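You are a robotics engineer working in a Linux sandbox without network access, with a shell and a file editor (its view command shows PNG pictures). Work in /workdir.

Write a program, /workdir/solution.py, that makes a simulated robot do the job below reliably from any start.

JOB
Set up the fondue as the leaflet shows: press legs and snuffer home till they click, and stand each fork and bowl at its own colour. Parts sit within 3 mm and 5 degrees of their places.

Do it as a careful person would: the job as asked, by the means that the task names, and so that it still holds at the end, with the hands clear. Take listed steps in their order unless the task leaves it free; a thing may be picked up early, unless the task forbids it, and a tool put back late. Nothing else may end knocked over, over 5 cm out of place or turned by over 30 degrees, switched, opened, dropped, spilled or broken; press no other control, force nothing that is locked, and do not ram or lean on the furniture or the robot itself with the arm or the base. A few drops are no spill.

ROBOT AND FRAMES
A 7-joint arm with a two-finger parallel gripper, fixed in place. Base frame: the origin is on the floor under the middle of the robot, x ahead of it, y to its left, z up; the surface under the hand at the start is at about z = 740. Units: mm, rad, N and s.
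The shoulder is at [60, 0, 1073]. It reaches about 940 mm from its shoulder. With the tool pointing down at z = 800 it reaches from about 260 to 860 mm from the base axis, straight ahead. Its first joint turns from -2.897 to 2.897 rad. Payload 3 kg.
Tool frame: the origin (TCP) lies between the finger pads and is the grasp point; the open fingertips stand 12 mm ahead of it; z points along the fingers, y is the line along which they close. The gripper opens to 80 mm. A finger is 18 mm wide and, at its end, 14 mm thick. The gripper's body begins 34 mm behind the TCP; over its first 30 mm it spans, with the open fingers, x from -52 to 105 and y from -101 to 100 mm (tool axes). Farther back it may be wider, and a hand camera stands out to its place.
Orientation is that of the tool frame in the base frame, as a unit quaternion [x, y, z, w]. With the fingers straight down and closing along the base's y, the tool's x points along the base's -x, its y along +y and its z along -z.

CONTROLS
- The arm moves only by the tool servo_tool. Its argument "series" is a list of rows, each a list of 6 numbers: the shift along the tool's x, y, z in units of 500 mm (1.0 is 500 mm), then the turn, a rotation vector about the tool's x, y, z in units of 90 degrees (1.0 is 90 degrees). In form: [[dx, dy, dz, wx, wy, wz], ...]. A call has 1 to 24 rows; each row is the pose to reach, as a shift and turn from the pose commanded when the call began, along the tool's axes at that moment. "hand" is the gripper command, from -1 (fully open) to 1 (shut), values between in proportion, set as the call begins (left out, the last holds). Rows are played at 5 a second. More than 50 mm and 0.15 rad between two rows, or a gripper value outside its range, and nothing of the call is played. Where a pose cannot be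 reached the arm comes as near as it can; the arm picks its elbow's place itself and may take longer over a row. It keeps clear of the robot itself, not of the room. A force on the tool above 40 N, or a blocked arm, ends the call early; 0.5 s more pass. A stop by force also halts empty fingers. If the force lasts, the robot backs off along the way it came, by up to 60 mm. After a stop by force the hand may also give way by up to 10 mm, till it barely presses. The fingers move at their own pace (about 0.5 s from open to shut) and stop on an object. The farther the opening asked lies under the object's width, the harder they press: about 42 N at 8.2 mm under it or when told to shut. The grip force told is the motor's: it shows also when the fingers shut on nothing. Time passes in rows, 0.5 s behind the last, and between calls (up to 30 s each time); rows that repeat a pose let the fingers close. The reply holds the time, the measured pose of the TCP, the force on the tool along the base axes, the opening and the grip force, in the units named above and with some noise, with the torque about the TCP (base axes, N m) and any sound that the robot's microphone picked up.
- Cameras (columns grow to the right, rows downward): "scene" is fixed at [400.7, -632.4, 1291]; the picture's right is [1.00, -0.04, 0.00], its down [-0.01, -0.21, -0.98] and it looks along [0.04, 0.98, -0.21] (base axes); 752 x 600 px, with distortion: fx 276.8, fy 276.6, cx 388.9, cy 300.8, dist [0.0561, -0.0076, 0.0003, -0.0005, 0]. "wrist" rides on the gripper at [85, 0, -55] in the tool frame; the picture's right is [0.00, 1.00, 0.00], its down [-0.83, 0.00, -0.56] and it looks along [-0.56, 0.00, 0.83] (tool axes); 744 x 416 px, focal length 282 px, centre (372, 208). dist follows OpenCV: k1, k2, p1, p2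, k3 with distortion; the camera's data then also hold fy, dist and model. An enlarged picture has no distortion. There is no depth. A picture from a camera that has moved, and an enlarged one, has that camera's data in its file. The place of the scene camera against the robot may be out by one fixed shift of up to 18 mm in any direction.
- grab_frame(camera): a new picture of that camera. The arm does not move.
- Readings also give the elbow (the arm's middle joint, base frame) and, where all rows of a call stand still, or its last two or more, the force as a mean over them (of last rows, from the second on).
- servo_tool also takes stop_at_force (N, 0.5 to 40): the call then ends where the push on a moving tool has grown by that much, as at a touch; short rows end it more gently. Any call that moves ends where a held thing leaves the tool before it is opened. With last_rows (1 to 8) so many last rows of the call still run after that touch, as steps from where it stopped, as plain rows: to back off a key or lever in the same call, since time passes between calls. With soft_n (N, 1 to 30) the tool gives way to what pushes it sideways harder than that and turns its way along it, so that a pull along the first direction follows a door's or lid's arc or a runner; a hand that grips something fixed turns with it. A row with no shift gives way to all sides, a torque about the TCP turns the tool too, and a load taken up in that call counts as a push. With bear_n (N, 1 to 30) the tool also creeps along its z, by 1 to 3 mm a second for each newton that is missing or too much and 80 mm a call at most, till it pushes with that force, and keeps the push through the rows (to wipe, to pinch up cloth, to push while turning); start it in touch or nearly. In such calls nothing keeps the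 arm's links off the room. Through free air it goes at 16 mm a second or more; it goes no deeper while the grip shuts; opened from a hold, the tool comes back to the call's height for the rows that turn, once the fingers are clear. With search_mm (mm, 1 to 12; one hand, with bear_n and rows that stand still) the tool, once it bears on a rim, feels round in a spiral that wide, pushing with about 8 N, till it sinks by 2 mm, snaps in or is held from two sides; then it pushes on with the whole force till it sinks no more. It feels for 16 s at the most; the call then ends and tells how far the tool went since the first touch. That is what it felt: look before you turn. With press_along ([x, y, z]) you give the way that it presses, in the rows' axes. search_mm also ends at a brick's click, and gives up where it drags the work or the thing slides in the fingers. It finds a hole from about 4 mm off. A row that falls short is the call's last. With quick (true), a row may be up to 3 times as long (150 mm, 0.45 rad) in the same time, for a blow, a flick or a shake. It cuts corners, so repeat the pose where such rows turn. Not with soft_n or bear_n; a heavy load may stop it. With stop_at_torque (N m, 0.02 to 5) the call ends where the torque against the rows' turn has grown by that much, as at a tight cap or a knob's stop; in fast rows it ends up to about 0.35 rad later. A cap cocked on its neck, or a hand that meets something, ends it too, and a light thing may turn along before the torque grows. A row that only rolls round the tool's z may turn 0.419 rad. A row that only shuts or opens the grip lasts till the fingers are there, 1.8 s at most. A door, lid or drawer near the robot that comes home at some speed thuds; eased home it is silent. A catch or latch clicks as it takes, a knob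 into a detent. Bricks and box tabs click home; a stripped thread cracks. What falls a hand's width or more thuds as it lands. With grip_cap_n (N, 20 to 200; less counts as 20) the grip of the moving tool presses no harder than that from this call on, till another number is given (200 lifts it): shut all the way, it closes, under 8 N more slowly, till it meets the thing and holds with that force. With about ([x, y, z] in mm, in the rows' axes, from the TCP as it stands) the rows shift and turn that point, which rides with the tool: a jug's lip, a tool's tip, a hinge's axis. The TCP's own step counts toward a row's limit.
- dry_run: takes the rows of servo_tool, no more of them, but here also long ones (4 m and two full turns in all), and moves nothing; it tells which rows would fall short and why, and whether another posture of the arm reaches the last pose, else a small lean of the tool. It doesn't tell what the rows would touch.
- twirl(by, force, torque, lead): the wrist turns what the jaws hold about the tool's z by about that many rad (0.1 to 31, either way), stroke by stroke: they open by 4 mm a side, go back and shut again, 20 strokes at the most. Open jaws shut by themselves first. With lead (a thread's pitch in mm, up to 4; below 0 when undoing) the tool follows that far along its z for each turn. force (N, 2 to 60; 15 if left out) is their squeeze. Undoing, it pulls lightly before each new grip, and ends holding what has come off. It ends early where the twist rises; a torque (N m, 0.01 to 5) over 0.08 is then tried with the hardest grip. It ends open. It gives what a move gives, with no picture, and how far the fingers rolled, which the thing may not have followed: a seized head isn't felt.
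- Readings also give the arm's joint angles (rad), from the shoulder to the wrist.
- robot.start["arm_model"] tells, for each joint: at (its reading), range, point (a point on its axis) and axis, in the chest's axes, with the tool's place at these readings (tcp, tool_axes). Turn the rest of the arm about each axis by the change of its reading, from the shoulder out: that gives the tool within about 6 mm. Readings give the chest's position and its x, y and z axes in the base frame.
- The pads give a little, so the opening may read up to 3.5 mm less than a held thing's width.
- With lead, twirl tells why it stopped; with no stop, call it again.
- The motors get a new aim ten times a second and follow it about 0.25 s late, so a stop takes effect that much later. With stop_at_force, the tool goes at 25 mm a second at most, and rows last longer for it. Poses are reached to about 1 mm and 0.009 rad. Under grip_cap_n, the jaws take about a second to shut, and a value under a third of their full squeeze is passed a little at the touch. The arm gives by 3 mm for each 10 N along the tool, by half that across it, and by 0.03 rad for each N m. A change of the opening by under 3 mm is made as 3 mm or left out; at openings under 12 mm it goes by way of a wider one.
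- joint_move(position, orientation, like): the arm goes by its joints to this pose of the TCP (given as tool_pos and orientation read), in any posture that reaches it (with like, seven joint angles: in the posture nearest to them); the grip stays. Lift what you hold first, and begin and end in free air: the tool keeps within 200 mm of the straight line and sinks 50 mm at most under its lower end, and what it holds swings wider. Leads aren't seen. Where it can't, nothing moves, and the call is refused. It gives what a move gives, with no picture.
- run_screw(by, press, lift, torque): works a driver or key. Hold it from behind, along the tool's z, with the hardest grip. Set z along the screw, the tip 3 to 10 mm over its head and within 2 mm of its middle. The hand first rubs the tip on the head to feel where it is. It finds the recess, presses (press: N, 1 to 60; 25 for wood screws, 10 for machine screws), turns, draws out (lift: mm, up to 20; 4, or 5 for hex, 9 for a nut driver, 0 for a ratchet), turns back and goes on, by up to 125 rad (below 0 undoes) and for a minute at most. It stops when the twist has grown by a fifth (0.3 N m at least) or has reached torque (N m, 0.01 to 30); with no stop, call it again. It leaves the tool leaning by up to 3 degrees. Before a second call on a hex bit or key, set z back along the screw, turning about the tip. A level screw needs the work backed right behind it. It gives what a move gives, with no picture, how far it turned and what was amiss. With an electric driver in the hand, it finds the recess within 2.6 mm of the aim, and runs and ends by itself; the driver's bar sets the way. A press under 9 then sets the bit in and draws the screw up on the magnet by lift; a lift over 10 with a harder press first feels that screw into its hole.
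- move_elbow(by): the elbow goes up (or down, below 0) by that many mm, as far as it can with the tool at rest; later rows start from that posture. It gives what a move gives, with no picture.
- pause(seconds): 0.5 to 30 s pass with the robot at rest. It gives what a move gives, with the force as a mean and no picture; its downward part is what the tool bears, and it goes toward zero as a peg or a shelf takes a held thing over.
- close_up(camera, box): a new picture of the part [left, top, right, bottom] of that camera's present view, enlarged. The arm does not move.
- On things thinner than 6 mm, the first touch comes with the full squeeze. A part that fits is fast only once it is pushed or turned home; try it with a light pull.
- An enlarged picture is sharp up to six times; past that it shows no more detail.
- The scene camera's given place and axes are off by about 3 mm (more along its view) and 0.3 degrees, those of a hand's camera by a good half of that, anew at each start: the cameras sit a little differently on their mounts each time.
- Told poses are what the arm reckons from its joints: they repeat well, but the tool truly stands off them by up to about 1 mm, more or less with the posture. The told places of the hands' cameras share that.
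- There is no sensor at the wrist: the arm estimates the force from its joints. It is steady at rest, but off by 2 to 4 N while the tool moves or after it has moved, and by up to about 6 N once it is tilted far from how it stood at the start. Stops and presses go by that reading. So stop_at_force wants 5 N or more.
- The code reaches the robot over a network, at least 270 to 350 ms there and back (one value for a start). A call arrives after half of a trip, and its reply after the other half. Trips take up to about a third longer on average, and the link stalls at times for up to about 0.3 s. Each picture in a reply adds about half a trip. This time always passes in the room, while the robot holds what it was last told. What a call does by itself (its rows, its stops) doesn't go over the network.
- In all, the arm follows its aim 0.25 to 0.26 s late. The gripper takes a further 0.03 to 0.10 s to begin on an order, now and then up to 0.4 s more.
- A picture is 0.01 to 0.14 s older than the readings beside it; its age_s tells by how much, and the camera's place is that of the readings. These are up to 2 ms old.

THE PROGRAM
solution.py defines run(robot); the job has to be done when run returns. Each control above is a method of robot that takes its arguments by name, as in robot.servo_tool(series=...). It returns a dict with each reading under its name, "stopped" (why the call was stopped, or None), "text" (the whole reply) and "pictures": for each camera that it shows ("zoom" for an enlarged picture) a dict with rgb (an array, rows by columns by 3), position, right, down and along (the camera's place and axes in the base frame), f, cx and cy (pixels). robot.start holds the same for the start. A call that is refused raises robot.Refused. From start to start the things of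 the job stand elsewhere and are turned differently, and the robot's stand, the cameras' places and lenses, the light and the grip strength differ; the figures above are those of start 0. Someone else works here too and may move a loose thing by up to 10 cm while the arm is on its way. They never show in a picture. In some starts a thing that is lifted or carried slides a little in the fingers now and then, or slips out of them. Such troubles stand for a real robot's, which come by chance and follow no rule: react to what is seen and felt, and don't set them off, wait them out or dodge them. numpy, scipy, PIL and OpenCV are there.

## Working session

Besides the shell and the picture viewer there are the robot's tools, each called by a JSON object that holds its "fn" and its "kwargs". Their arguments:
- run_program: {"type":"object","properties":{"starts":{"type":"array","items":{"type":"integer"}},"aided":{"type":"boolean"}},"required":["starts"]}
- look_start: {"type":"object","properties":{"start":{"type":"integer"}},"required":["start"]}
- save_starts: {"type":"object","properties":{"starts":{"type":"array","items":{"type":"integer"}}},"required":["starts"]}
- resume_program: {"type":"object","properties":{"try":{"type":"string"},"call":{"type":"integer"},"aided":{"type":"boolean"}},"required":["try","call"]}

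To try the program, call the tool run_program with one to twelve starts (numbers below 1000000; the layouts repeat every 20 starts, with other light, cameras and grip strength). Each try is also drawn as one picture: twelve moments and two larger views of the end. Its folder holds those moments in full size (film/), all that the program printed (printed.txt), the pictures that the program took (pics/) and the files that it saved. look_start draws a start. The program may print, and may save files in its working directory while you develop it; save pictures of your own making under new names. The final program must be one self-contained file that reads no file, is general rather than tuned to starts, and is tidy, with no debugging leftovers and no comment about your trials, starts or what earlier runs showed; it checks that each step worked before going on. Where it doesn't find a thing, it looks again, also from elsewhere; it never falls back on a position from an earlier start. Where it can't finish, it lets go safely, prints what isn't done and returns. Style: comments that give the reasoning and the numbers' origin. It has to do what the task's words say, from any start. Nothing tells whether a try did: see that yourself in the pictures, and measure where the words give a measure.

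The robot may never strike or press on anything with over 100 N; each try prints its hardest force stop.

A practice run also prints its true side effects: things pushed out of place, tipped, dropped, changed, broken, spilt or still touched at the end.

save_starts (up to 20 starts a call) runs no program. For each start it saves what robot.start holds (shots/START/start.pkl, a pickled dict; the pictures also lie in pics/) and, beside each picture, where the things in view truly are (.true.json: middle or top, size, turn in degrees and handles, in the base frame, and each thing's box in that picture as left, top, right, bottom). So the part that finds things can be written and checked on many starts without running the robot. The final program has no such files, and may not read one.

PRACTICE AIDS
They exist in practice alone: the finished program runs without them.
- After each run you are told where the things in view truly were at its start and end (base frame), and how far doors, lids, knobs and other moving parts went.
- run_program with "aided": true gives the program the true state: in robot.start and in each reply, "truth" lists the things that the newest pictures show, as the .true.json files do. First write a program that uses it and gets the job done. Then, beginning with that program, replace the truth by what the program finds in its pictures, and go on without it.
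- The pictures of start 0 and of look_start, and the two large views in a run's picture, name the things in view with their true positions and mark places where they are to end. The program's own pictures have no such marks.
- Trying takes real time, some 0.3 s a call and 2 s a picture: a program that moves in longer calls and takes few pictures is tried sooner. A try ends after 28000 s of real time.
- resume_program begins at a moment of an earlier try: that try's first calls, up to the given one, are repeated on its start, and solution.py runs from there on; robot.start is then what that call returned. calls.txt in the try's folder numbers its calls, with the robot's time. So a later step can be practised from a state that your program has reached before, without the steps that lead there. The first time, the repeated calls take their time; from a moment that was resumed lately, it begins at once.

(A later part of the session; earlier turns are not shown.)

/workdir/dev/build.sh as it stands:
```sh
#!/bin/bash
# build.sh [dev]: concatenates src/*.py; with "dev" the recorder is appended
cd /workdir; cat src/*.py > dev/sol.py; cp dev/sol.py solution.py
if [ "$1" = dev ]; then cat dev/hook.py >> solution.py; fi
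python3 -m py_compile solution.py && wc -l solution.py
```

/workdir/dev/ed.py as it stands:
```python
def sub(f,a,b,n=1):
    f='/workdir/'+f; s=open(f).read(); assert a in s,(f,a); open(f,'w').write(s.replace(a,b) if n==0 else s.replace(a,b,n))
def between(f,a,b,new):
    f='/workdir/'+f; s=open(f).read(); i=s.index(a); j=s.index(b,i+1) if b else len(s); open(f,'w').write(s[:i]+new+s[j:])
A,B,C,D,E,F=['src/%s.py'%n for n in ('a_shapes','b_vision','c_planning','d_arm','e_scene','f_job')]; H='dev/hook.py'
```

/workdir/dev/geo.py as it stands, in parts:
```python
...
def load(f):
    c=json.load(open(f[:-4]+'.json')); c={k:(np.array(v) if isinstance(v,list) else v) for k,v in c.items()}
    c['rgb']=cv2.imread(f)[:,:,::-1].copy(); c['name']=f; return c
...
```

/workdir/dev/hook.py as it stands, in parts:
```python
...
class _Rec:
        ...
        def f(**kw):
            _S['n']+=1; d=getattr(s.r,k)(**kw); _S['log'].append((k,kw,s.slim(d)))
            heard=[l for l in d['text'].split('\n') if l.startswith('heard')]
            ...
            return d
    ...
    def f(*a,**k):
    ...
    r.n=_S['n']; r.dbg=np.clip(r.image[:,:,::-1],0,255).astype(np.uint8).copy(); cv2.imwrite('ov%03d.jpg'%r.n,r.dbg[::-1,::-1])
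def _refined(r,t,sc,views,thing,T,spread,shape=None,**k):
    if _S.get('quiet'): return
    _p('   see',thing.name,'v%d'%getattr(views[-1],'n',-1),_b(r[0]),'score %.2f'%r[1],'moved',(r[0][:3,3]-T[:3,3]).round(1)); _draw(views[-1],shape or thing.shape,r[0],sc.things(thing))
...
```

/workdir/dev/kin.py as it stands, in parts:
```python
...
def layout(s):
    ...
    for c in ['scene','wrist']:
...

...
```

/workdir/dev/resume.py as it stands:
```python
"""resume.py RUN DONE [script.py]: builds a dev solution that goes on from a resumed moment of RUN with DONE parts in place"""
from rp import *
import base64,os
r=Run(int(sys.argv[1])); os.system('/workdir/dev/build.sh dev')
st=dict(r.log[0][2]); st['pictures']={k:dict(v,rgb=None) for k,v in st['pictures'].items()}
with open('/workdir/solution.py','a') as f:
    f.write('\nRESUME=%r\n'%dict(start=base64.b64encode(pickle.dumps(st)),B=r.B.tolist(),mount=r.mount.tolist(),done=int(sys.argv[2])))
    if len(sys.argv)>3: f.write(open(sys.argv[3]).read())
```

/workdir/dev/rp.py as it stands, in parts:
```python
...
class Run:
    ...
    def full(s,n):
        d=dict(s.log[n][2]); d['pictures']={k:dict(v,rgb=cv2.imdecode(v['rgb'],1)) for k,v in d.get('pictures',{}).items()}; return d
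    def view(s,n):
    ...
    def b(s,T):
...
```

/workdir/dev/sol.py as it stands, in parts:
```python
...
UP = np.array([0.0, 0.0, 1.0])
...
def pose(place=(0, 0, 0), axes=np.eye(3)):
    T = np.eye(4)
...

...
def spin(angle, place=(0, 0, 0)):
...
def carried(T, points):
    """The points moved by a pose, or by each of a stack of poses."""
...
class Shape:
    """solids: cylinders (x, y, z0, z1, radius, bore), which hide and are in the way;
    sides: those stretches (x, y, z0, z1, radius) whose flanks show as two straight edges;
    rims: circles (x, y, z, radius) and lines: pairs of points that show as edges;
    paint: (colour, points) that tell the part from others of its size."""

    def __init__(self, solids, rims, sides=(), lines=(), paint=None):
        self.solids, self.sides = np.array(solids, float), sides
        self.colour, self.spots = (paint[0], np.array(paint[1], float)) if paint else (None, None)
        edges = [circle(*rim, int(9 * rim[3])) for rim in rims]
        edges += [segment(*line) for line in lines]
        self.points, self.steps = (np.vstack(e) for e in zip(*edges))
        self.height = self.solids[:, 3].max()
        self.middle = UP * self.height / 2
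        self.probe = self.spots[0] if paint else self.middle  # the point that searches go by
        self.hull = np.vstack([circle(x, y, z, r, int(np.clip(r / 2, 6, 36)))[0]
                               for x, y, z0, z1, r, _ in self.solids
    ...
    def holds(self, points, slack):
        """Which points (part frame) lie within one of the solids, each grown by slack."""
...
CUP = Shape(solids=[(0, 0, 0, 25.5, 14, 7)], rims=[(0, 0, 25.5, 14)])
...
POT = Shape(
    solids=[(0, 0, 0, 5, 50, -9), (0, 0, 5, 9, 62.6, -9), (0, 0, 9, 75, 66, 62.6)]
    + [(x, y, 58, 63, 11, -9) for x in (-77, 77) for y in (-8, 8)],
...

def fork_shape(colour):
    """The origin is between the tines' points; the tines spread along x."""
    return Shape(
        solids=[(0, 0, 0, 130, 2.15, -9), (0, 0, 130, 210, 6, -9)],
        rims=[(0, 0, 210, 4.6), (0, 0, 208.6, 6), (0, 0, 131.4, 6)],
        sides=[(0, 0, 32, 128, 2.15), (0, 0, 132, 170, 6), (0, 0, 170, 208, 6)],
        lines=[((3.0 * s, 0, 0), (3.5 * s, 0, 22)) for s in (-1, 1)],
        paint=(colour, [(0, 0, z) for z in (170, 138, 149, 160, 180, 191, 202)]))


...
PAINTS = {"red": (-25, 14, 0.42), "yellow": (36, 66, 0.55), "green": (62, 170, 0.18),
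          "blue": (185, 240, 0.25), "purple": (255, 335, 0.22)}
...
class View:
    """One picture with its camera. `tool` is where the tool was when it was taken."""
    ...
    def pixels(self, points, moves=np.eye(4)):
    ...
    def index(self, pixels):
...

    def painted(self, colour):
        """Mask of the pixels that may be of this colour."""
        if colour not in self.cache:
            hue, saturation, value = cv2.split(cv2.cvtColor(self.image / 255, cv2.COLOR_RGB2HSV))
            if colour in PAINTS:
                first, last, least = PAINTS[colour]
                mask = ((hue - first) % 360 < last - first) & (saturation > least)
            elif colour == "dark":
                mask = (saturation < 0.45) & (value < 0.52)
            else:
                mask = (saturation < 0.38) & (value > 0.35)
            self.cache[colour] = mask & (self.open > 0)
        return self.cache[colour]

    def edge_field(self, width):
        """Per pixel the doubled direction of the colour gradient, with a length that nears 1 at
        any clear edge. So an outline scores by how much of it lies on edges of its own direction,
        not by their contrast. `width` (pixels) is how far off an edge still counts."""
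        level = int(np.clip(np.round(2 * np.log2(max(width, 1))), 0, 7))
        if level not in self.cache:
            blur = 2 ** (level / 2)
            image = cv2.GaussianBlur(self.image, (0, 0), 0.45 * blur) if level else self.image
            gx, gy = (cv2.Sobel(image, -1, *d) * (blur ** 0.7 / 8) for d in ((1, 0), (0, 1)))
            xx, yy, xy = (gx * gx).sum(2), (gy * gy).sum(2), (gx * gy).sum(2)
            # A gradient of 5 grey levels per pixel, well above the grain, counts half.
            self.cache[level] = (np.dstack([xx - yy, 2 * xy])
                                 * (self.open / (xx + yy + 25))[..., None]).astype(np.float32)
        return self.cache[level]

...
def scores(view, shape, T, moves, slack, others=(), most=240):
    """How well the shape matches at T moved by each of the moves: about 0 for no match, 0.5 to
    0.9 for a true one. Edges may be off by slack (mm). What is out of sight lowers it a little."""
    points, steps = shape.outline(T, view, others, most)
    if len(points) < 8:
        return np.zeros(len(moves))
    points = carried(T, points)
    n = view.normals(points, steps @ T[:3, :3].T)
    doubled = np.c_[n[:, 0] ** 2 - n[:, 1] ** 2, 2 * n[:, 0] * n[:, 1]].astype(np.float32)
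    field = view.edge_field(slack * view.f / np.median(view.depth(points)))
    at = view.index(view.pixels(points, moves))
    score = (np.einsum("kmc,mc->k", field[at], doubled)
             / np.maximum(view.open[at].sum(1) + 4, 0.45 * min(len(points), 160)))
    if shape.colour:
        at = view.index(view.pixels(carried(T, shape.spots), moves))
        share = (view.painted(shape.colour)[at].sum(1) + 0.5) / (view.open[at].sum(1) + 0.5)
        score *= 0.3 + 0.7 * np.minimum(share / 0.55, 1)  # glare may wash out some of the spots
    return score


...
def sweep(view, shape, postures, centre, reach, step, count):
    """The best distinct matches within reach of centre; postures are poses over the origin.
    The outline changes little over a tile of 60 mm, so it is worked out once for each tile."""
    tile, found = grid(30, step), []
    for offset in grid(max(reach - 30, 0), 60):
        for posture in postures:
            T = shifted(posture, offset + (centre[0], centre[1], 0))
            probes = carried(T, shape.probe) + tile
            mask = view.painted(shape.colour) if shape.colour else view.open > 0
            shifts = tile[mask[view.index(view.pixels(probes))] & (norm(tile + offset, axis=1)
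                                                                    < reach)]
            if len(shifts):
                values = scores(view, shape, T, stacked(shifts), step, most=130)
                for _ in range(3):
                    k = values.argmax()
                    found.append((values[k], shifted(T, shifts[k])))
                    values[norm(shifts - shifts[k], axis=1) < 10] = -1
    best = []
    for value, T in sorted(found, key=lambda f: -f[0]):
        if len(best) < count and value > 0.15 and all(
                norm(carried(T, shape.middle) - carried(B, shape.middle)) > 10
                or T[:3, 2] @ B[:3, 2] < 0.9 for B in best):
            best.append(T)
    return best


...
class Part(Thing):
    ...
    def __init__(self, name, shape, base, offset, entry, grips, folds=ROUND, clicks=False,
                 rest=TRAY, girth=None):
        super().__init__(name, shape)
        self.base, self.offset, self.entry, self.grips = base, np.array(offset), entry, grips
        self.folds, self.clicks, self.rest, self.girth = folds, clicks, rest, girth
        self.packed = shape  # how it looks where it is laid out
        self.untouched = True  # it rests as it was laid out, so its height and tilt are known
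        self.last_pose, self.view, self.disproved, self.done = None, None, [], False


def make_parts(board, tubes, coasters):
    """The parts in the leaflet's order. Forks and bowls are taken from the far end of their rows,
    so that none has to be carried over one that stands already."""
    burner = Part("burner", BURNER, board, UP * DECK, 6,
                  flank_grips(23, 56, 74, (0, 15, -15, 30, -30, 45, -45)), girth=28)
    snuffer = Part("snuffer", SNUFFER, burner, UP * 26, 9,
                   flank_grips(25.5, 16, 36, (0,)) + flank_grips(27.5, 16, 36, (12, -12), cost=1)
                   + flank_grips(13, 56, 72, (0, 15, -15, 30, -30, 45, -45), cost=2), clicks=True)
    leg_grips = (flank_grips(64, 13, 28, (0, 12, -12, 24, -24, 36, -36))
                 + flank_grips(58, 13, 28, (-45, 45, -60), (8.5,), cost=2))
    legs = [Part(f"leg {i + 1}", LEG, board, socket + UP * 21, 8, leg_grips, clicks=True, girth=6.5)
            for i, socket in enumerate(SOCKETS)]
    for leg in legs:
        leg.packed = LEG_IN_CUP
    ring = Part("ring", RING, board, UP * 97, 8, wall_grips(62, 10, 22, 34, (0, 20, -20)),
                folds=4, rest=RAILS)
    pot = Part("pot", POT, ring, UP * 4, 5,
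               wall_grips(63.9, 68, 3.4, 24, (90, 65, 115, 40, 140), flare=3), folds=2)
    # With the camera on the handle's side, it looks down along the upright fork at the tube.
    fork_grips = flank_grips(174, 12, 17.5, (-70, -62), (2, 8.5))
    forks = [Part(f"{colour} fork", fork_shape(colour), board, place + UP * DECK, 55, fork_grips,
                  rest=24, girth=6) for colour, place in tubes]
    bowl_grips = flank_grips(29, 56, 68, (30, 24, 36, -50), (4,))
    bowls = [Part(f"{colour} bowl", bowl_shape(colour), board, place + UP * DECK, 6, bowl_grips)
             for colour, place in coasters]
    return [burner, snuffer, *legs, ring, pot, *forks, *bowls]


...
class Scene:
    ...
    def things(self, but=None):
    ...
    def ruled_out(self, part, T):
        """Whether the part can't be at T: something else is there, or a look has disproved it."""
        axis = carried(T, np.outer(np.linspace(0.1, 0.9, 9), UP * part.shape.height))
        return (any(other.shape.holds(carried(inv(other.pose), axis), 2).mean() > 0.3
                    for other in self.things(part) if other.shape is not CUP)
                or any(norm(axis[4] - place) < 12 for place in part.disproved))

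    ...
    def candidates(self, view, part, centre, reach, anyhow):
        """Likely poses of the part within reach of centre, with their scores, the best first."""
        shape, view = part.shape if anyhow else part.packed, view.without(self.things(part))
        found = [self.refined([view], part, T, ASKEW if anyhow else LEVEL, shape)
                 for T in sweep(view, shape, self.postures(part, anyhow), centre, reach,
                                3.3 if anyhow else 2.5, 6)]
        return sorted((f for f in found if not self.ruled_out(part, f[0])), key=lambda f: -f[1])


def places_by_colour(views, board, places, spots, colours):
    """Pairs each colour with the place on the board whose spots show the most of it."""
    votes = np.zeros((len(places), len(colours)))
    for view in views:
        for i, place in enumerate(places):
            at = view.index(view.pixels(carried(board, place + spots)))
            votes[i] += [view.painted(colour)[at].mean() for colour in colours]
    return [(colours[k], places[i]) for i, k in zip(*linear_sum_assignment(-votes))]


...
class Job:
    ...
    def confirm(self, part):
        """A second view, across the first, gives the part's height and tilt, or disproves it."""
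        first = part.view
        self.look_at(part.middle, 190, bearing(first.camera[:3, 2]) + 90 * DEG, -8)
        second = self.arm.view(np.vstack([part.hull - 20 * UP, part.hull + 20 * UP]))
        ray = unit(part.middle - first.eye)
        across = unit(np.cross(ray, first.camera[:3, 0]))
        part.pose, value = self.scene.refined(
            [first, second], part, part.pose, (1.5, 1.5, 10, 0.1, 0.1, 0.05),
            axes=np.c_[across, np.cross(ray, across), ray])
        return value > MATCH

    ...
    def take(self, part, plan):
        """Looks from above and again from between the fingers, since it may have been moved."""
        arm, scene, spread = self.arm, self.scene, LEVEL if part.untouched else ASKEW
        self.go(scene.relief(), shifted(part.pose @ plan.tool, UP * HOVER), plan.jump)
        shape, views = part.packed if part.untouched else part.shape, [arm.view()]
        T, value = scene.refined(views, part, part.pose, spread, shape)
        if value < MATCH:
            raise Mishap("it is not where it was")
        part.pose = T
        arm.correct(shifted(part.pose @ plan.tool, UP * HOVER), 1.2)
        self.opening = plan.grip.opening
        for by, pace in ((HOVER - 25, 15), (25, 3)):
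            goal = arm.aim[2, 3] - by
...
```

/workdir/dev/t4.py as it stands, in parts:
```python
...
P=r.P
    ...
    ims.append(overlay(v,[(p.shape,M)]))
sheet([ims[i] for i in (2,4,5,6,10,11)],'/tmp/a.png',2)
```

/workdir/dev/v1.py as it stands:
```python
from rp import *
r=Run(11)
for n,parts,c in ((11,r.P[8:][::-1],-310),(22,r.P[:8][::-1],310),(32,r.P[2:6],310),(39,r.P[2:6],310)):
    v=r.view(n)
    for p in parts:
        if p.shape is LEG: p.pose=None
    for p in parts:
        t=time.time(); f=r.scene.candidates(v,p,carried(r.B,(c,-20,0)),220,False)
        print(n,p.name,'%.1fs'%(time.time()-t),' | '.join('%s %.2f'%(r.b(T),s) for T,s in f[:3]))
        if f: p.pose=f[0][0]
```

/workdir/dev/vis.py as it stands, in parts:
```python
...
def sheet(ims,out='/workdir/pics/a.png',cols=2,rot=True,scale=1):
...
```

View /tmp/m.png

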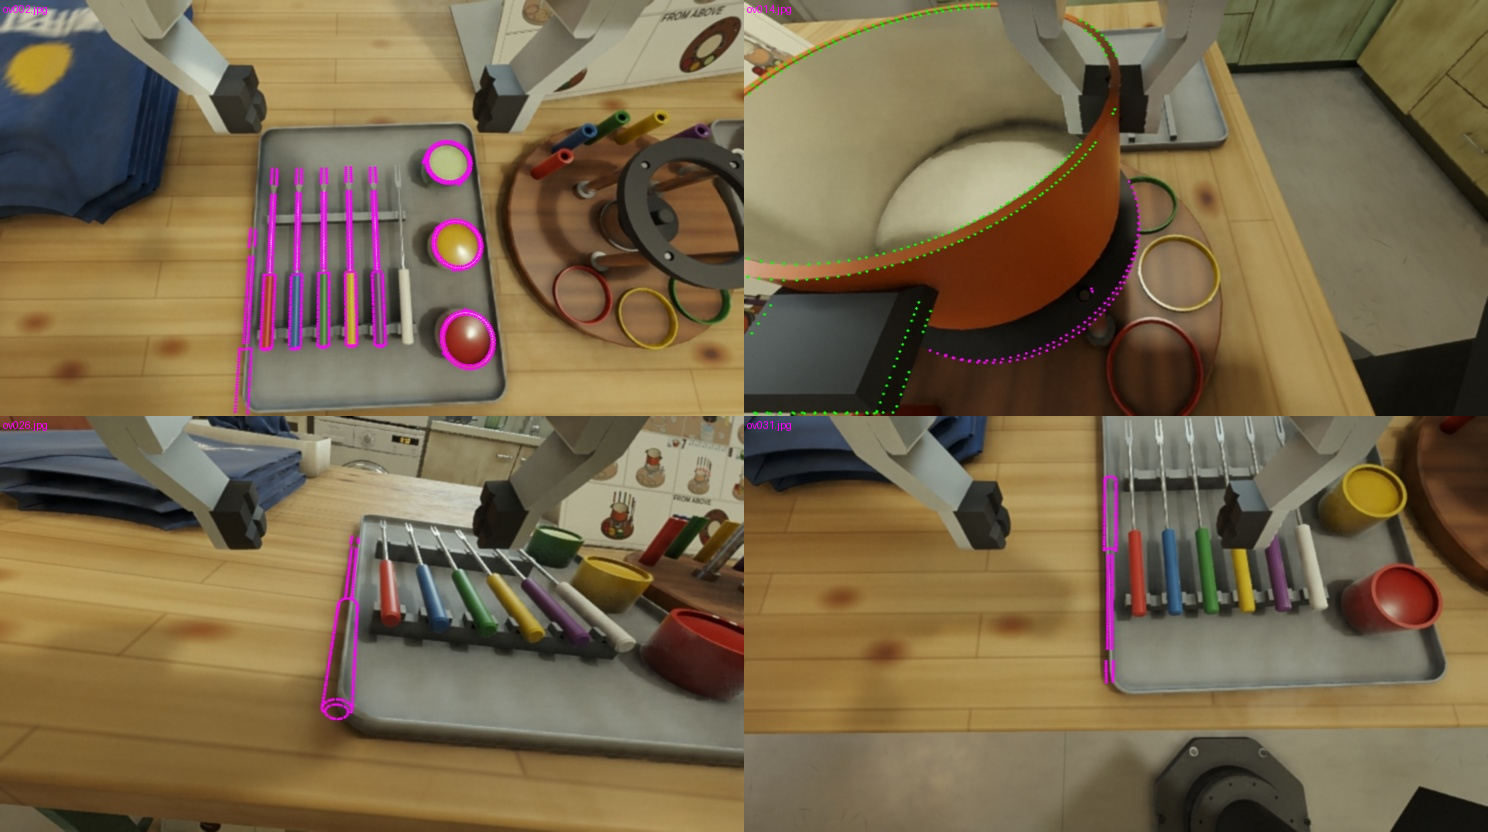

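```bash
cd /workdir/dev && python3 - <<'E'
from ed import *
sub(B,'''    score = (np.einsum("kmc,mc->k", field[at], doubled)
             / np.maximum(view.open[at].sum(1) + 4, 0.45 * min(len(points), 160)))
''','''    # The ends of a long thin part weigh more than its flanks, which match any straight edge.
    weights = 1 / (1 + 0.9 * doubled @ doubled.mean(0))
    weights /= weights.mean()
    score = (np.einsum("kmc,mc->k", field[at], doubled * weights[:, None])
             / np.maximum(view.open[at] @ weights + 4, 0.45 * min(len(points), 160)))
''')
sub(E,'''        return (any(other.shape.holds(''','''        return (axis[:, 2].min() < self.board.pose[2, 3] - 3
                or any(other.shape.holds(''')
sub(E,'''                    for other in self.things(part) if other.shape is not CUP)''','''                       for other in self.things(part) if other.shape is not CUP)''')
sub(E,'ring, UP * 4, 5,','ring, UP * 3, 6,')
sub(A,'(0, 0, 0, 5, 50, -9), (0, 0, 5, 9, 62.6, -9)','(0, 0, 0, 6, 50, -9), (0, 0, 6, 9, 62.6, -9)')
E
./build.sh; cat > v2.py <<'E'
from rp import *
r=Run(13)
v=r.view(2)
for p in r.P[8:][::-1]:
    t=time.time(); f=r.scene.candidates(v,p,carried(r.B,(-310,-20,0)),220,False)
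    print(2,p.name,'%.1fs'%(time.time()-t),' | '.join('%s %.2f'%(r.b(T),s) for T,s in f[:6]))
    if f: p.pose=f[0][0]
for n in (31,38,43):
  for k in (8,10):
    p=r.P[k]; v=r.view(n); t=time.time(); f=r.scene.candidates(v,p,carried(r.B,(-370,-80,0)),190,True)
    print(n,p.name,'%.1fs'%(time.time()-t),' | '.join('%s %.2f'%(r.b(T),s) for T,s in f[:6]))
E
export OMP_NUM_THREADS=1; (python3 v1.py > /tmp/v1.txt 2>&1 &); python3 v2.py; cut -c1-200 /tmp/v1.txt; python3 t4.py
```

```text
1472 solution.py
2 red bowl 0.5s (-208.4 -123.2 3.6 lean 0.0 yaw -2.5) 0.86 | (-208.3 -123.2 3.6 lean 0.1 yaw -1.2) 0.86 | (-208.4 -123.2 3.9 lean 0.1 yaw -1.9) 0.85 | (-206.5 -152.5 4.0 lean 0.2 yaw -1.5) 0.17 | (-415.9 -104.3 4.4 lean 0.3 yaw 0.9) 0.14
2 yellow bowl 0.5s (-211.2 -23.4 4.2 lean 0.1 yaw -0.7) 0.94 | (-211.2 -23.4 4.2 lean 0.0 yaw 0.3) 0.94 | (-211.2 -23.4 4.2 lean 0.1 yaw -1.5) 0.94 | (-471.8 100.3 3.4 lean 0.1 yaw -3.5) 0.27 | (-469.0 10.7 3.9 lean 0.1 yaw 0.8) 0.15 | (-478.6 58.2 3.8 lean 0.0 yaw -3.5) 0.15
2 green bowl 0.5s (-213.6 76.9 3.7 lean 0.2 yaw -1.0) 0.83 | (-213.8 76.7 4.2 lean 0.2 yaw -0.6) 0.82 | (-214.8 75.3 3.7 lean 0.2 yaw -1.3) 0.82 | (-214.8 75.3 3.7 lean 0.1 yaw -3.7) 0.81 | (-361.6 -103.5 3.8 lean 0.2 yaw 1.6) 0.17 | (-363.9 -80.0 3.7 lean 0.1 yaw -3.7) 0.14
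2 red fork 0.6s (-430.6 76.2 24.4 lean 89.9 yaw 1.9) 0.68 | (-430.8 76.2 23.5 lean 89.8 yaw 1.9) 0.68 | (-430.7 76.3 23.8 lean 90.0 yaw 1.8) 0.66 | (-459.9 72.7 23.2 lean 89.9 yaw 10.3) 0.56 | (-429.5 36.4 23.2 lean 89.9 yaw 1.8) 0.32 | (-465.3 89.8 23.7 lean 90.0 yaw 14.6) 0.31
2 blue fork 0.6s (-399.6 76.6 24.3 lean 90.0 yaw 1.8) 0.66 | (-399.3 76.9 24.5 lean 90.0 yaw 1.7) 0.65 | (-399.4 76.5 24.3 lean 90.0 yaw 1.8) 0.64 | (-399.2 56.4 23.2 lean 90.0 yaw 1.9) 0.37 | (-390.9 96.6 24.4 lean 90.1 yaw -3.1) 0.36 | (-390.9 96.6 24.2 lean 90.0 yaw -3.1) 0.35
2 green fork 0.6s (-368.2 77.8 24.4 lean 90.0 yaw 1.7) 0.69 | (-368.1 78.1 25.2 lean 89.9 yaw 1.8) 0.68 | (-368.3 78.0 24.6 lean 89.8 yaw 1.8) 0.68 | (-365.8 78.3 24.7 lean 90.1 yaw -0.1) 0.56 | (-364.6 98.2 24.1 lean 90.0 yaw -2.0) 0.42 | (-326.1 74.1 23.9 lean 90.0 yaw -10.1) 0.35
2 yellow fork 0.7s (-337.2 78.6 24.2 lean 89.9 yaw 1.7) 0.77 | (-445.2 -24.4 24.2 lean 90.0 yaw -2.8) 0.59 | (-450.9 14.3 24.0 lean 90.1 yaw 0.4) 0.56 | (-448.2 91.4 23.7 lean 90.0 yaw -2.4) 0.48 | (-450.6 -6.2 23.8 lean 90.0 yaw 0.3) 0.47 | (-449.6 131.2 24.3 lean 90.1 yaw -2.6) 0.43
2 purple fork 0.6s (-306.2 79.8 24.6 lean 89.8 yaw 1.7) 0.65 | (-306.1 80.3 23.6 lean 89.9 yaw 1.7) 0.58 | (-306.1 80.2 23.7 lean 89.8 yaw 1.7) 0.58 | (-257.1 77.2 24.1 lean 90.1 yaw -15.2) 0.40 | (-259.3 93.3 24.1 lean 90.0 yaw -14.3) 0.34 | (-315.9 98.1 23.9 lean 90.0 yaw 6.5) 0.21
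2 white fork 1.1s (-275.0 80.2 24.1 lean 90.1 yaw 1.6) 0.69 | (-176.3 100.1 24.3 lean 90.0 yaw -2.1) 0.69 | (-182.9 7.4 24.3 lean 90.2 yaw 2.8) 0.56 | (-176.4 95.7 23.8 lean 90.0 yaw -2.1) 0.54 | (-453.3 16.4 24.0 lean 89.9 yaw 8.8) 0.53 | (-182.8 6.0 24.3 lean 90.1 yaw 2.8) 0.50
31 white fork 7.2s (-234.0 -8.4 19.2 lean 92.8 yaw -90.8) 0.60 | (-271.5 -125.3 33.0 lean 90.5 yaw -173.4) 0.59 | (-235.3 -25.9 41.2 lean 95.9 yaw -92.3) 0.52 | (-307.4 88.2 83.6 lean 109.7 yaw 20.1) 0.48 | (-241.4 -19.0 54.4 lean 100.9 yaw -100.4) 0.44
31 yellow fork 3.2s (-344.1 80.1 39.4 lean 100.6 yaw 4.7) 0.75 | (-321.5 71.8 -1.2 lean 81.8 yaw -3.1) 0.59 | (-331.6 76.6 12.2 lean 85.9 yaw -0.7) 0.56 | (-456.4 -22.9 52.1 lean 103.1 yaw 0.4) 0.40
38 white fork 5.9s (-233.7 10.3 10.3 lean 92.3 yaw -87.7) 0.53 | (-309.5 -196.9 11.1 lean 89.2 yaw -169.9) 0.50
38 yellow fork 3.6s (-310.7 80.2 52.8 lean 95.9 yaw -6.4) 0.68 | (-653.5 -116.4 87.0 lean 110.8 yaw 87.6) 0.46 | (-455.1 7.5 30.8 lean 91.3 yaw 1.1) 0.46 | (-255.5 -223.7 71.7 lean 112.4 yaw -152.8) 0.34 | (-230.3 65.7 22.6 lean 88.4 yaw -35.1) 0.22
43 white fork 7.9s (-407.9 -177.2 32.9 lean 90.9 yaw 92.9) 0.59 | (-343.9 -185.8 50.2 lean 100.9 yaw 175.2) 0.45 | (-343.7 -183.8 67.5 lean 105.8 yaw -179.1) 0.44 | (-295.6 -198.7 23.0 lean 96.6 yaw -178.0) 0.42
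43 yellow fork 3.7s (-325.6 77.3 2.3 lean 85.9 yaw 0.1) 0.74 | (-668.0 -27.9 37.5 lean 98.5 yaw 90.5) 0.47 | (-151.1 -140.7 27.5 lean 97.3 yaw -62.8) 0.41 | (-162.4 -122.4 53.1 lean 101.6 yaw -56.6) 0.26
11 red bowl 0.5s (-208.1 -123.0 3.9 lean 0.1 yaw -0.3) 0.87 | (-208.1 -123.0 3.9 lean 0.1 yaw -0.1) 0.87 | (-238.1 -112.2 3.9 lean 0.1 yaw 1.2) 0.19
11 yellow bowl 0.6s (-210.7 -23.0 4.0 lean 0.3 yaw -0.7) 0.78 | (-210.7 -23.1 4.0 lean 0.2 yaw -3.0) 0.70 | (-210.8 -23.1 4.1 lean 0.2 yaw -4.1) 0.70
11 green bowl 0.5s (-213.2 77.0 3.4 lean 0.2 yaw -0.4) 0.81 | (-213.3 76.7 3.9 lean 0.1 yaw 1.0) 0.81 | (-213.3 76.8 4.0 lean 0.1 yaw 0.1) 0.81
11 red fork 0.6s (-430.2 76.0 23.6 lean 89.9 yaw 1.7) 0.79 | (-430.1 70.0 23.3 lean 90.1 yaw 1.7) 0.49 | (-466.0 71.3 23.9 lean 89.9 yaw 11.7) 0.43
11 blue fork 0.6s (-398.7 77.4 23.9 lean 89.7 yaw 1.6) 0.66 | (-398.7 77.3 24.0 lean 89.9 yaw 1.6) 0.64 | (-398.8 77.5 23.7 lean 89.9 yaw 1.6) 0.64
11 green fork 0.6s (-367.7 77.7 23.7 lean 89.8 yaw 1.7) 0.70 | (-367.6 77.7 23.6 lean 89.8 yaw 1.7) 0.70 | (-367.6 77.7 23.8 lean 89.8 yaw 1.6) 0.70
11 yellow fork 0.8s (-336.6 79.5 23.9 lean 89.9 yaw 1.6) 0.69 | (-449.1 53.2 23.7 lean 90.0 yaw -2.3) 0.48 | (-447.9 17.0 23.6 lean 90.0 yaw -2.3) 0.45
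11 purple fork 0.6s (-305.2 79.3 23.1 lean 89.8 yaw 1.6) 0.63 | (-305.4 79.9 24.6 lean 89.9 yaw 1.6) 0.61 | (-305.0 71.4 23.6 lean 90.1 yaw 1.6) 0.41
11 white fork 1.0s (-274.4 80.3 24.2 lean 90.1 yaw 1.5) 0.74 | (-176.5 86.7 23.5 lean 90.0 yaw -3.2) 0.49 | (-171.2 -2.3 23.6 lean 90.2 yaw -3.2) 0.46
22 pot 2.6s (260.0 67.1 3.6 lean 0.1 yaw -0.1) 0.84 | (260.0 67.0 3.9 lean 0.1 yaw 10.5) 0.71 | (271.2 -96.1 3.0 lean 0.0 yaw 162.5) 0.32
22 ring 1.1s (253.1 -100.4 11.7 lean 0.1 yaw -0.1) 0.81 | (253.1 -100.3 11.5 lean 0.1 yaw 59.2) 0.72 | (239.0 -121.3 13.0 lean 0.5 yaw 2.7) 0.28
22 leg 4 0.5s (416.4 38.7 4.7 lean 0.3 yaw 1.6) 0.73 | (416.7 98.9 4.2 lean 0.2 yaw -1.0) 0.68 | (372.7 98.7 4.2 lean 0.3 yaw 0.6) 0.67
22 leg 3 0.5s (416.7 98.9 4.2 lean 0.2 yaw -1.0) 0.68 | (372.7 98.7 4.2 lean 0.3 yaw 0.6) 0.67 | (372.8 38.7 4.6 lean 0.1 yaw 0.5) 0.66
22 leg 2 0.5s (372.7 98.7 4.2 lean 0.3 yaw 0.6) 0.67 | (372.8 38.7 4.6 lean 0.1 yaw 0.5) 0.66 | (462.9 -115.2 3.5 lean 0.2 yaw -7.1) 0.34
22 leg 1 0.5s (372.8 38.7 4.6 lean 0.1 yaw 0.5) 0.66 | (462.9 -115.2 3.5 lean 0.2 yaw -7.1) 0.34 | (456.5 -94.2 4.3 lean 0.3 yaw -2.4) 0.28
22 snuffer 0.4s (394.6 -45.7 3.8 lean 0.0 yaw 0.6) 0.93 | (394.6 -45.7 3.7 lean 0.1 yaw 0.1) 0.93 | (189.4 -161.4 4.2 lean 0.2 yaw -1.6) 0.38
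22 burner 0.6s (394.7 -135.6 3.5 lean 0.1 yaw -1.5) 0.93 | (394.7 -135.5 3.6 lean 0.1 yaw -0.6) 0.92 | (394.8 -135.6 3.4 lean 0.1 yaw -0.7) 0.92
32 leg 1 0.5s (372.9 39.0 4.3 lean 0.4 yaw -0.6) 0.66 | (416.8 39.2 4.5 lean 0.3 yaw 0.6) 0.65 | (417.0 98.7 5.2 lean 0.1 yaw -5.4) 0.65
32 leg 2 0.5s (416.8 39.2 4.5 lean 0.3 yaw 0.6) 0.65 | (417.0 98.7 5.2 lean 0.1 yaw -5.4) 0.65 | (416.8 39.2 4.6 lean 0.2 yaw 0.1) 0.63
32 leg 3 0.5s (417.0 98.7 5.2 lean 0.1 yaw -5.4) 0.65 | (373.3 98.7 4.2 lean 0.2 yaw 1.5) 0.59 | (464.4 -109.0 4.0 lean 0.5 yaw -1.3) 0.24
32 leg 4 0.5s (373.3 98.7 4.2 lean 0.2 yaw 1.5) 0.59 | (464.4 -109.0 4.0 lean 0.5 yaw -1.3) 0.24 | (148.1 73.3 3.8 lean 0.5 yaw 1.8) 0.21
39 leg 1 0.5s (372.7 38.7 4.9 lean 0.2 yaw 0.5) 0.62 | (417.1 99.3 3.9 lean 0.2 yaw 1.9) 0.58 | (416.8 39.0 4.1 lean 0.3 yaw -1.8) 0.47
39 leg 2 0.5s (417.1 99.3 3.9 lean 0.2 yaw 1.9) 0.58 | (416.8 39.0 4.2 lean 0.3 yaw 2.8) 0.46 | (144.1 -52.7 4.6 lean 0.3 yaw -0.8) 0.41
39 leg 3 0.5s (416.8 39.0 4.2 lean 0.3 yaw 2.8) 0.46 | (144.1 -52.7 4.6 lean 0.3 yaw -0.8) 0.41 | (372.7 99.0 4.9 lean 0.1 yaw 0.6) 0.38
39 leg 4 0.5s (144.1 -52.7 4.6 lean 0.3 yaw -0.8) 0.41 | (372.7 99.0 4.9 lean 0.1 yaw 0.6) 0.38 | (455.3 -109.5 3.7 lean 0.4 yaw -0.7) 0.25
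31 burner 0.26 0.54 [-0.4 -0.2 -0.4] [ 0.1 -0.3  0.2] foot [-0.6 -0.2 -0.4] | 0.54 [-0.4 -0.2 -0.4] [ 0.1 -0.3  1.8] foot [-0.6 -0.2 -0.4] 0.3s
52 snuffer 0.47 0.78 [-0.5 -0.2 -0. ] [-0.   0.2  0.5] foot [-0.4 -0.2 -0. ] | 0.78 [-0.4 -0.2 -0.1] [ 0.   0.1 -1.6] foot [-0.4 -0.2 -0.1] 0.3s
80 leg 1 0.39 0.68 [-0.4 -0.2  1.5] [-0.2 -0.4  0.2] foot [-0.8  0.   1.5] | 0.70 [-0.4 -0.2  1.6] [-0.2 -0.4 -2. ] foot [-0.8  0.   1.6] 0.3s
108 leg 1 0.36 0.65 [-0.4 -0.3  0.5] [ 0.  -0.6 -0.6] foot [-1.1 -0.3  0.5] | 0.65 [-0.4 -0.3  0.4] [ 0.  -0.6 -1.3] foot [-1.1 -0.3  0.4] 0.3s
134 leg 1 0.22 0.48 [-1.4 -0.3  1.1] [-0.1 -0.4 -0.5] foot [-1.9 -0.2  1.1] | 0.53 [-4.7 -0.2  2.8] [-0.2  1.8  1.8] foot [-2.7  0.   2.8] 0.3s
136 leg 1 0.26 0.54 [-0.6 -0.2  0.6] [ 0.  -0.9  0.4] foot [-1.6 -0.3  0.6] | 0.53 [-0.9 -0.2  0.8] [ 0.  -0.7 -1.2] foot [-1.7 -0.3  0.8] 0.3s
144 leg 1 0.11 0.50 [-3.  -0.2 -1.2] [-0.1 -0.4  0.2] foot [-3.5 -0.  -1.2] | 0.50 [-3.2 -0.2 -1.1] [-0.1 -0.3 -1. ] foot [-3.5 -0.  -1.1] 0.3s
149 leg 1 0.09 0.55 [-1.  -0.2 -1.9] [-0.1 -1.9 -0.1] foot [-3.1 -0.1 -1.9] | 0.57 [-4.3 -0.3 -0.4] [-0.2  0.3  2.2] foot [-4.   0.  -0.4] 0.3s
178 leg 1 0.45 0.64 [-1.4 -0.2  0.3] [-0.  -1.  -0.1] foot [-2.5 -0.2  0.3] | 0.66 [-1.3 -0.2  0.3] [-0.  -1.   2.8] foot [-2.4 -0.2  0.3] 0.3s
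183 leg 1 0.45 0.69 [-1.5 -0.3  0.4] [-0.1 -0.9  0.6] foot [-2.5 -0.2  0.4] | 0.69 [-4.3 -0.2  1.7] [-0.   1.1 -0.1] foot [-3.1 -0.2  1.7] 0.2s
205 ring 0.20 0.77 [ 0.6 -1.4 -0.7] [-0.4 -0.1  0.1] foot [ 0.5 -1.3 -1.2] | 0.77 [ 0.6 -1.4 -0.7] [-0.4 -0.1  0.1] foot [ 0.5 -1.3 -1.2] 0.2s
232 pot 0.19 0.78 [-2.5  0.2 -0.1] [ 2.8 -0.5  0.7] foot [-3.8 -3.3  2.9] | 0.76 [-1.4  0.1  0.1] [ 3.  -0.2  1.8] foot [-3.6 -3.7  3.3] 0.3s
237 pot 0.23 0.49 [ 0.4  0.4 -0.9] [-0.3 -0.2  1. ] foot [-0.9  0.7 -1.2] | 0.80 [-2.6  0.   0.1] [ 3.  -0.2  0.7] foot [-3.5 -3.6  3.3] 0.3s
```

```bash
cd /workdir/dev && cat kin.py | head -30; cat > t6.py <<'E'
from rp import *
from kin import layout
ims=[]
for s in range(20):
    st,b,yaw,th=layout(s)
    class R: start=st
    j=Job(R()); v=View(st['pictures']['wrist'],j.arm.told_mount,j.arm.mount,80)
    fk=[t for t in json.load(open(glob.glob('/workdir/shots/%d/pics/*wrist.true.json'%s)[0])) ] if 0 else None
    B=spin(yaw,(b[0],b[1],740)); c=v.pixels(carried(B,np.array([[-300,-80,24.]])))[0]
    if not(20<c[0]<724 and 20<c[1]<396): print(s,'out'); continue
    im=np.pad(np.asarray(st['pictures']['wrist']['rgb']),((80,80),(80,80),(0,0)))[int(c[1])+20:int(c[1])+140,int(c[0]):int(c[0])+160,::-1]
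    im=cv2.resize(np.ascontiguousarray(im[::-1,::-1]),None,fx=2.3,fy=2.3,interpolation=cv2.INTER_CUBIC); cv2.putText(im,str(s),(5,20),0,.7,(255,0,255),2); ims.append(im)
sheet(ims,'/tmp/a.png',4,False)
E
python3 t6.py
```

```text
import numpy as np,pickle,json
from scipy.spatial.transform import Rotation as Rot
def Rz(a):
    c,s=np.cos(a),np.sin(a); return np.array([[c,-s,0],[s,c,0],[0,0,1.]])
def rot(v):
    import cv2
    return cv2.Rodrigues(np.asarray(v,float))[0]
def rotvec(R):
    import cv2
    return cv2.Rodrigues(R)[0].ravel()
class Kin:
    def __init__(s,st):
        m=st['arm_model']; A=np.array(st['chest axes']).T; o=np.array(st['chest position'])
        s.at=np.array(m['at']); s.lo,s.hi=np.array(m['range']).T
        s.pt=np.array(m['point'])@A.T+o; s.ax=np.array(m['axis'])@A.T; s.ax/=np.linalg.norm(s.ax,axis=1)[:,None]
        s.tcp=A@m['tcp']+o; U,_,V=np.linalg.svd(A@np.array(m['tool_axes']).T); s.R0=U@V
    def fk(s,q):
        R=np.eye(3);t=np.zeros(3);P=[];X=[]
        for i in range(7):
            P.append(R@s.pt[i]+t);X.append(R@s.ax[i]); Q=rot(s.ax[i]*(q[i]-s.at[i]))
            t=t+R@(s.pt[i]-Q@s.pt[i]);R=R@Q
        p=R@s.tcp+t;P=np.array(P);X=np.array(X)
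        return p,R@s.R0,np.vstack([np.cross(X,p-P).T/300,X.T]),P
    def ik(s,p,R,q,it=120,pull=1.0):
        q=np.array(q,float)
        for k in range(it):
            a,A,J,P=s.fk(q); e=np.r_[(p-a)/300,rotvec(R@A.T)]
            g=0.01/(q-s.lo+.1)**2-0.01/(s.hi-q+.1)**2; g[2]-=0.05*q[2]; g[4]-=0.02*q[4]
            Ji=J.T@np.linalg.inv(J@J.T+1e-4*np.eye(6))
            n=(np.eye(7)-Ji@J)@g*pull*(k<it-10); n*=min(1,0.08/(np.abs(n).max()+1e-9))
0 out
1 out
2 out
4 out
6 out
7 out
10 out
11 out
12 out
13 out
14 out
15 out
18 out
19 out
```

View /tmp/a.png

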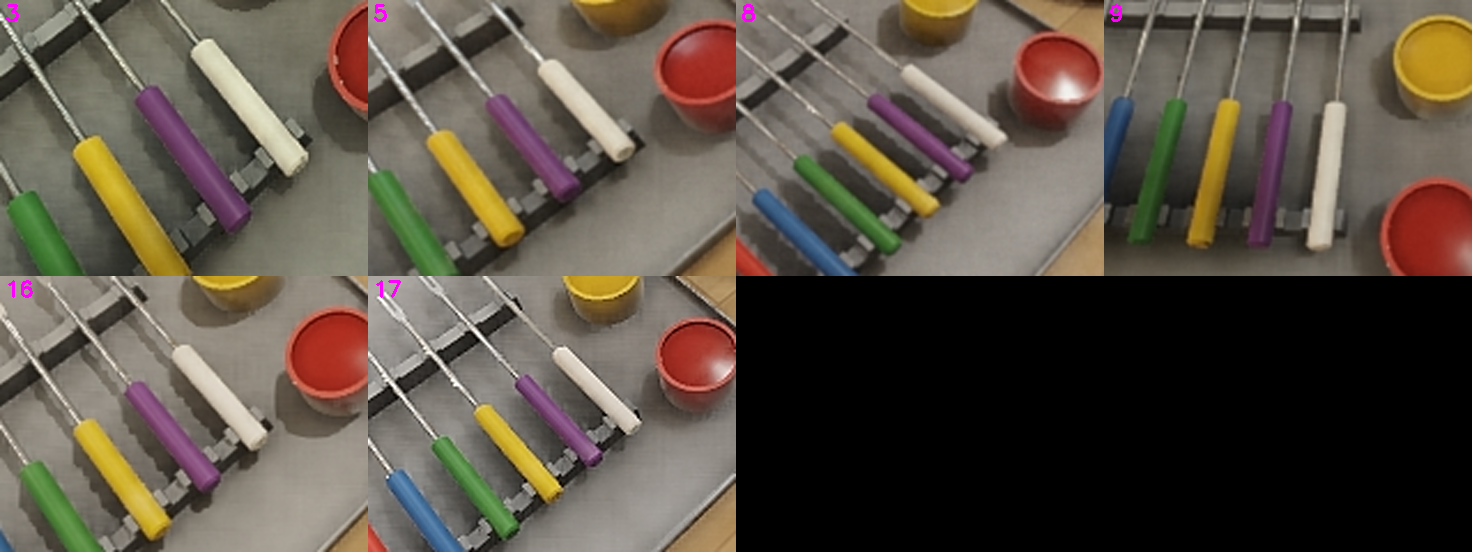

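```bash
cd /workdir/dev && python3 - <<'E'
from ed import *
sub(A,'''    paint: (colour, points) that tell the part from others of its size."""

    def __init__(self, solids, rims, sides=(), lines=(), paint=None):
        self.solids, self.sides = np.array(solids, float), sides
''','''    paint: (colour, points) that tell the part from others of its size;
    halo: points beside the paint, from which it stands out."""

    def __init__(self, solids, rims, sides=(), lines=(), paint=None, halo=()):
        self.solids, self.sides, self.halo = np.array(solids, float), sides, halo
''')
sub(A,'''def fork_shape(colour):
    """The origin is between the tines' points; the tines spread along x."""
''','''def fork_shape(colour, lies=False):
    """The origin is between the tines' points; the tines spread along x. The halo tells a fork
    that lies flat from a tray's rim."""
    halo = [(x * s, 0, z) for s in (-1, 1) for x, z in (
        (6, 118), (6, 123), (10, 145), (10, 165), (10, 185), (2, 217), (2, 220))]
''')
sub(A,'''(170, 138, 149, 160, 180, 191, 202)]))''','''(170, 138, 149, 160, 180, 191, 202)]),
        halo=halo if lies else ())''')
sub(B,'''        at = view.index(view.pixels(carried(T, shape.spots), moves))
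        share = (view.painted(shape.colour)[at].sum(1) + 0.5) / (view.open[at].sum(1) + 0.5)
        score *= 0.3 + 0.7 * np.minimum(share / 0.55, 1)  # glare may wash out some of the spots
''','''        paint, at = view.painted(shape.colour), view.index(view.pixels(carried(T, shape.spots), moves))
        share = ((paint[at] > 0).sum(1) + 0.5) / (view.open[at].sum(1) + 0.5)
        score *= np.interp(share, (0, 0.55), (0.3, 1))  # glare may wash out some of the spots
        if len(shape.halo):
            strength = paint[at].sum(1) / np.maximum((paint[at] > 0).sum(1), 1)
            at = view.index(view.pixels(carried(T, shape.halo), moves))
            alike = (paint[at] > 0.85 * strength[:, None]).sum(1) / (view.open[at].sum(1) + 1)
            score *= np.interp(alike, (0.07, 0.4), (1, 0.3))
''')
between(B,'    def painted(','    def edge_field','''    def painted(self, colour):
        """How strongly each pixel shows this colour; 0 where it can't be of it."""
        if colour not in self.cache:
            hue, saturation, value = cv2.split(cv2.cvtColor(self.image / 255, cv2.COLOR_RGB2HSV))
            if colour in PAINTS:
                first, last, least = PAINTS[colour]
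                paint = saturation * ((hue - first) % 360 < last - first) * (saturation > least)
            elif colour == "dark":
                paint = (1 - value) * (saturation < 0.45) * (value < 0.52)
            else:
                paint = value * (saturation < 0.38) * (value > 0.35)
            self.cache[colour] = paint * self.open
        return self.cache[colour]

''')
sub(B,'''            mask = view.painted(shape.colour) if shape.colour else view.open > 0
            shifts = tile[mask[view.index(view.pixels(probes))] & (norm(tile + offset, axis=1)
                                                                    < reach)]''','''            mask = view.painted(shape.colour) if shape.colour else view.open
            shifts = tile[(mask[view.index(view.pixels(probes))] > 0)
                          & (norm(tile + offset, axis=1) < reach)]''')
sub(E,'votes[i] += [view.painted(colour)[at].mean() for colour in colours]','votes[i] += [np.mean(view.painted(colour)[at] > 0) for colour in colours]')
sub(E,'''        self.packed = shape  # how it looks where it is laid out
''','''        self.packed = self.loose = shape  # how it looks as it is laid out, and after a fall
''')
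sub(E,'''    bowl_grips =''','''    for fork in forks:
        fork.packed = fork.loose = fork_shape(fork.shape.colour, lies=True)
    bowl_grips =''')
sub(E,'shape, view = part.shape if anyhow else part.packed,','shape, view = part.loose if anyhow else part.packed,')
sub(F,'part.packed if part.untouched else part.shape,','part.packed if part.untouched else part.loose,')
sub(F,'''(1.5, 1.5, 10, 0.1, 0.1, 0.05),
            axes=np.c_[''','''(1.5, 1.5, 10, 0.1, 0.1, 0.05), part.loose,
            np.c_[''')
sub(H,'spread,shape=None,**k):','spread,shape=None,*a,**k):')
E
./build.sh; sed -i 's/f\[:6\]/f[:5]/' v2.py; export OMP_NUM_THREADS=1; (python3 v1.py > /tmp/v1.txt 2>&1 &); python3 v2.py | grep fork; cut -c1-200 /tmp/v1.txt | grep fork
```

```text
1484 solution.py
2 red fork 0.6s (-430.6 76.2 24.4 lean 89.9 yaw 1.9) 0.68 | (-429.8 76.2 24.7 lean 89.9 yaw 1.6) 0.66 | (-430.5 76.2 24.8 lean 90.0 yaw 1.8) 0.66 | (-430.9 76.1 23.5 lean 89.9 yaw 1.8) 0.65 | (-456.0 73.3 23.9 lean 89.9 yaw 9.4) 0.46
2 blue fork 0.6s (-399.6 76.6 24.3 lean 90.0 yaw 1.8) 0.66 | (-399.8 76.4 23.6 lean 89.9 yaw 1.9) 0.65 | (-399.4 76.9 23.8 lean 89.8 yaw 1.8) 0.64 | (-391.1 96.8 24.5 lean 89.9 yaw -2.9) 0.33 | (-398.7 52.2 23.5 lean 89.9 yaw 1.8) 0.30
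2 green fork 0.6s (-368.2 78.0 24.2 lean 89.8 yaw 1.8) 0.70 | (-368.2 77.8 24.4 lean 90.0 yaw 1.7) 0.69 | (-368.5 77.5 22.9 lean 89.9 yaw 1.8) 0.67 | (-364.6 98.2 24.1 lean 90.0 yaw -2.0) 0.37 | (-319.7 90.3 23.7 lean 90.1 yaw -15.4) 0.30
2 yellow fork 0.7s (-337.2 78.6 24.2 lean 89.9 yaw 1.7) 0.77 | (-450.9 14.3 24.0 lean 90.1 yaw 0.4) 0.53 | (-450.5 6.1 24.3 lean 90.0 yaw 0.3) 0.47 | (-445.9 -24.5 23.2 lean 89.8 yaw -2.7) 0.39 | (-288.7 76.6 23.8 lean 89.9 yaw -15.9) 0.28
2 purple fork 0.6s (-306.2 79.8 24.6 lean 89.8 yaw 1.7) 0.65 | (-306.1 80.2 23.7 lean 89.8 yaw 1.7) 0.58 | (-306.5 80.3 23.9 lean 90.0 yaw 1.8) 0.57 | (-257.4 77.1 23.5 lean 90.1 yaw -15.1) 0.39 | (-257.1 77.8 24.4 lean 89.9 yaw -15.2) 0.36
2 white fork 1.1s (-275.0 80.2 24.1 lean 90.1 yaw 1.6) 0.69 | (-175.1 13.3 24.2 lean 90.1 yaw -2.2) 0.43 | (-170.5 -9.7 24.0 lean 90.1 yaw -3.0) 0.33 | (-233.4 79.8 24.1 lean 90.1 yaw -13.9) 0.32 | (-172.5 108.9 23.1 lean 89.9 yaw -4.3) 0.23
31 white fork 7.7s (-329.1 89.6 33.7 lean 98.5 yaw 26.8) 0.48 | (-341.9 81.7 50.9 lean 100.9 yaw 30.1) 0.42 | (-342.7 81.6 50.9 lean 100.5 yaw 25.7) 0.41 | (-249.1 17.2 6.3 lean 81.6 yaw -83.5) 0.34
31 yellow fork 3.5s (-350.8 76.2 50.5 lean 99.3 yaw 6.6) 0.70 | (-334.2 81.6 18.6 lean 91.8 yaw 2.6) 0.66 | (-327.4 73.8 4.1 lean 83.7 yaw -0.3) 0.60 | (-391.2 63.1 25.6 lean 92.6 yaw 22.2) 0.42 | (-395.2 59.3 34.0 lean 98.4 yaw 25.7) 0.37
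38 white fork 7.0s (-244.3 14.4 -3.3 lean 81.0 yaw -87.4) 0.61 | (-584.1 -106.9 43.6 lean 93.7 yaw 88.0) 0.51 | (-248.2 7.2 52.6 lean 102.4 yaw -92.6) 0.41 | (-190.5 -175.8 52.0 lean 106.2 yaw -111.5) 0.22 | (-246.0 -228.0 34.7 lean 97.6 yaw -150.1) 0.18
38 yellow fork 4.3s (-448.3 15.5 63.7 lean 97.3 yaw -0.6) 0.49 | (-657.3 -119.8 77.7 lean 106.5 yaw 90.3) 0.42 | (-253.8 76.9 21.4 lean 92.6 yaw -24.8) 0.28 | (-660.2 -126.9 64.4 lean 104.5 yaw 89.2) 0.26 | (-265.0 81.4 46.6 lean 97.9 yaw -21.5) 0.23
43 white fork 9.5s (-272.4 82.1 19.9 lean 87.9 yaw 0.0) 0.71 | (-244.5 20.1 12.4 lean 85.3 yaw -87.7) 0.51 | (-244.2 11.0 12.8 lean 85.5 yaw -91.0) 0.38 | (-436.0 -190.6 19.8 lean 94.2 yaw 173.3) 0.33 | (-392.8 -206.3 -4.7 lean 84.5 yaw 95.1) 0.32
43 yellow fork 4.3s (-325.6 77.3 2.3 lean 85.9 yaw 0.1) 0.74 | (-59.4 -179.0 36.8 lean 93.1 yaw -87.2) 0.56 | (-404.2 -194.3 11.1 lean 83.2 yaw 91.7) 0.38 | (-147.2 -148.4 23.1 lean 96.5 yaw -63.0) 0.35 | (-164.8 -118.5 56.1 lean 101.9 yaw -58.4) 0.21
11 red fork 0.6s (-430.1 76.1 23.7 lean 89.9 yaw 1.7) 0.81 | (-430.1 76.4 24.0 lean 89.8 yaw 1.7) 0.80 | (-430.2 76.0 23.6 lean 89.9 yaw 1.7) 0.79
11 blue fork 0.6s (-398.8 77.5 23.7 lean 89.9 yaw 1.6) 0.64 | (-398.8 77.3 23.9 lean 89.9 yaw 1.6) 0.64 | (-399.2 77.4 24.6 lean 90.0 yaw 1.8) 0.63
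11 green fork 0.6s (-367.7 77.7 23.7 lean 89.8 yaw 1.7) 0.70 | (-367.6 77.7 23.8 lean 89.8 yaw 1.6) 0.70 | (-367.7 77.6 23.0 lean 89.8 yaw 1.7) 0.64
11 yellow fork 0.8s (-336.6 79.5 23.9 lean 89.9 yaw 1.6) 0.69 | (-336.1 68.6 23.7 lean 90.0 yaw 1.5) 0.42 | (-447.8 8.3 23.5 lean 89.8 yaw -2.4) 0.38
11 purple fork 0.6s (-305.2 79.3 23.1 lean 89.8 yaw 1.6) 0.63 | (-305.4 79.9 24.6 lean 89.9 yaw 1.6) 0.61 | (-305.0 79.1 22.4 lean 89.7 yaw 1.5) 0.59
11 white fork 1.0s (-274.4 80.3 24.2 lean 90.1 yaw 1.5) 0.74 | (-176.2 15.2 24.0 lean 89.9 yaw -1.2) 0.50 | (-165.2 111.0 24.2 lean 90.0 yaw -7.1) 0.33
```

```bash
cd /workdir/dev && python3 resume.py 12 7
```

```text
1573 solution.py
```

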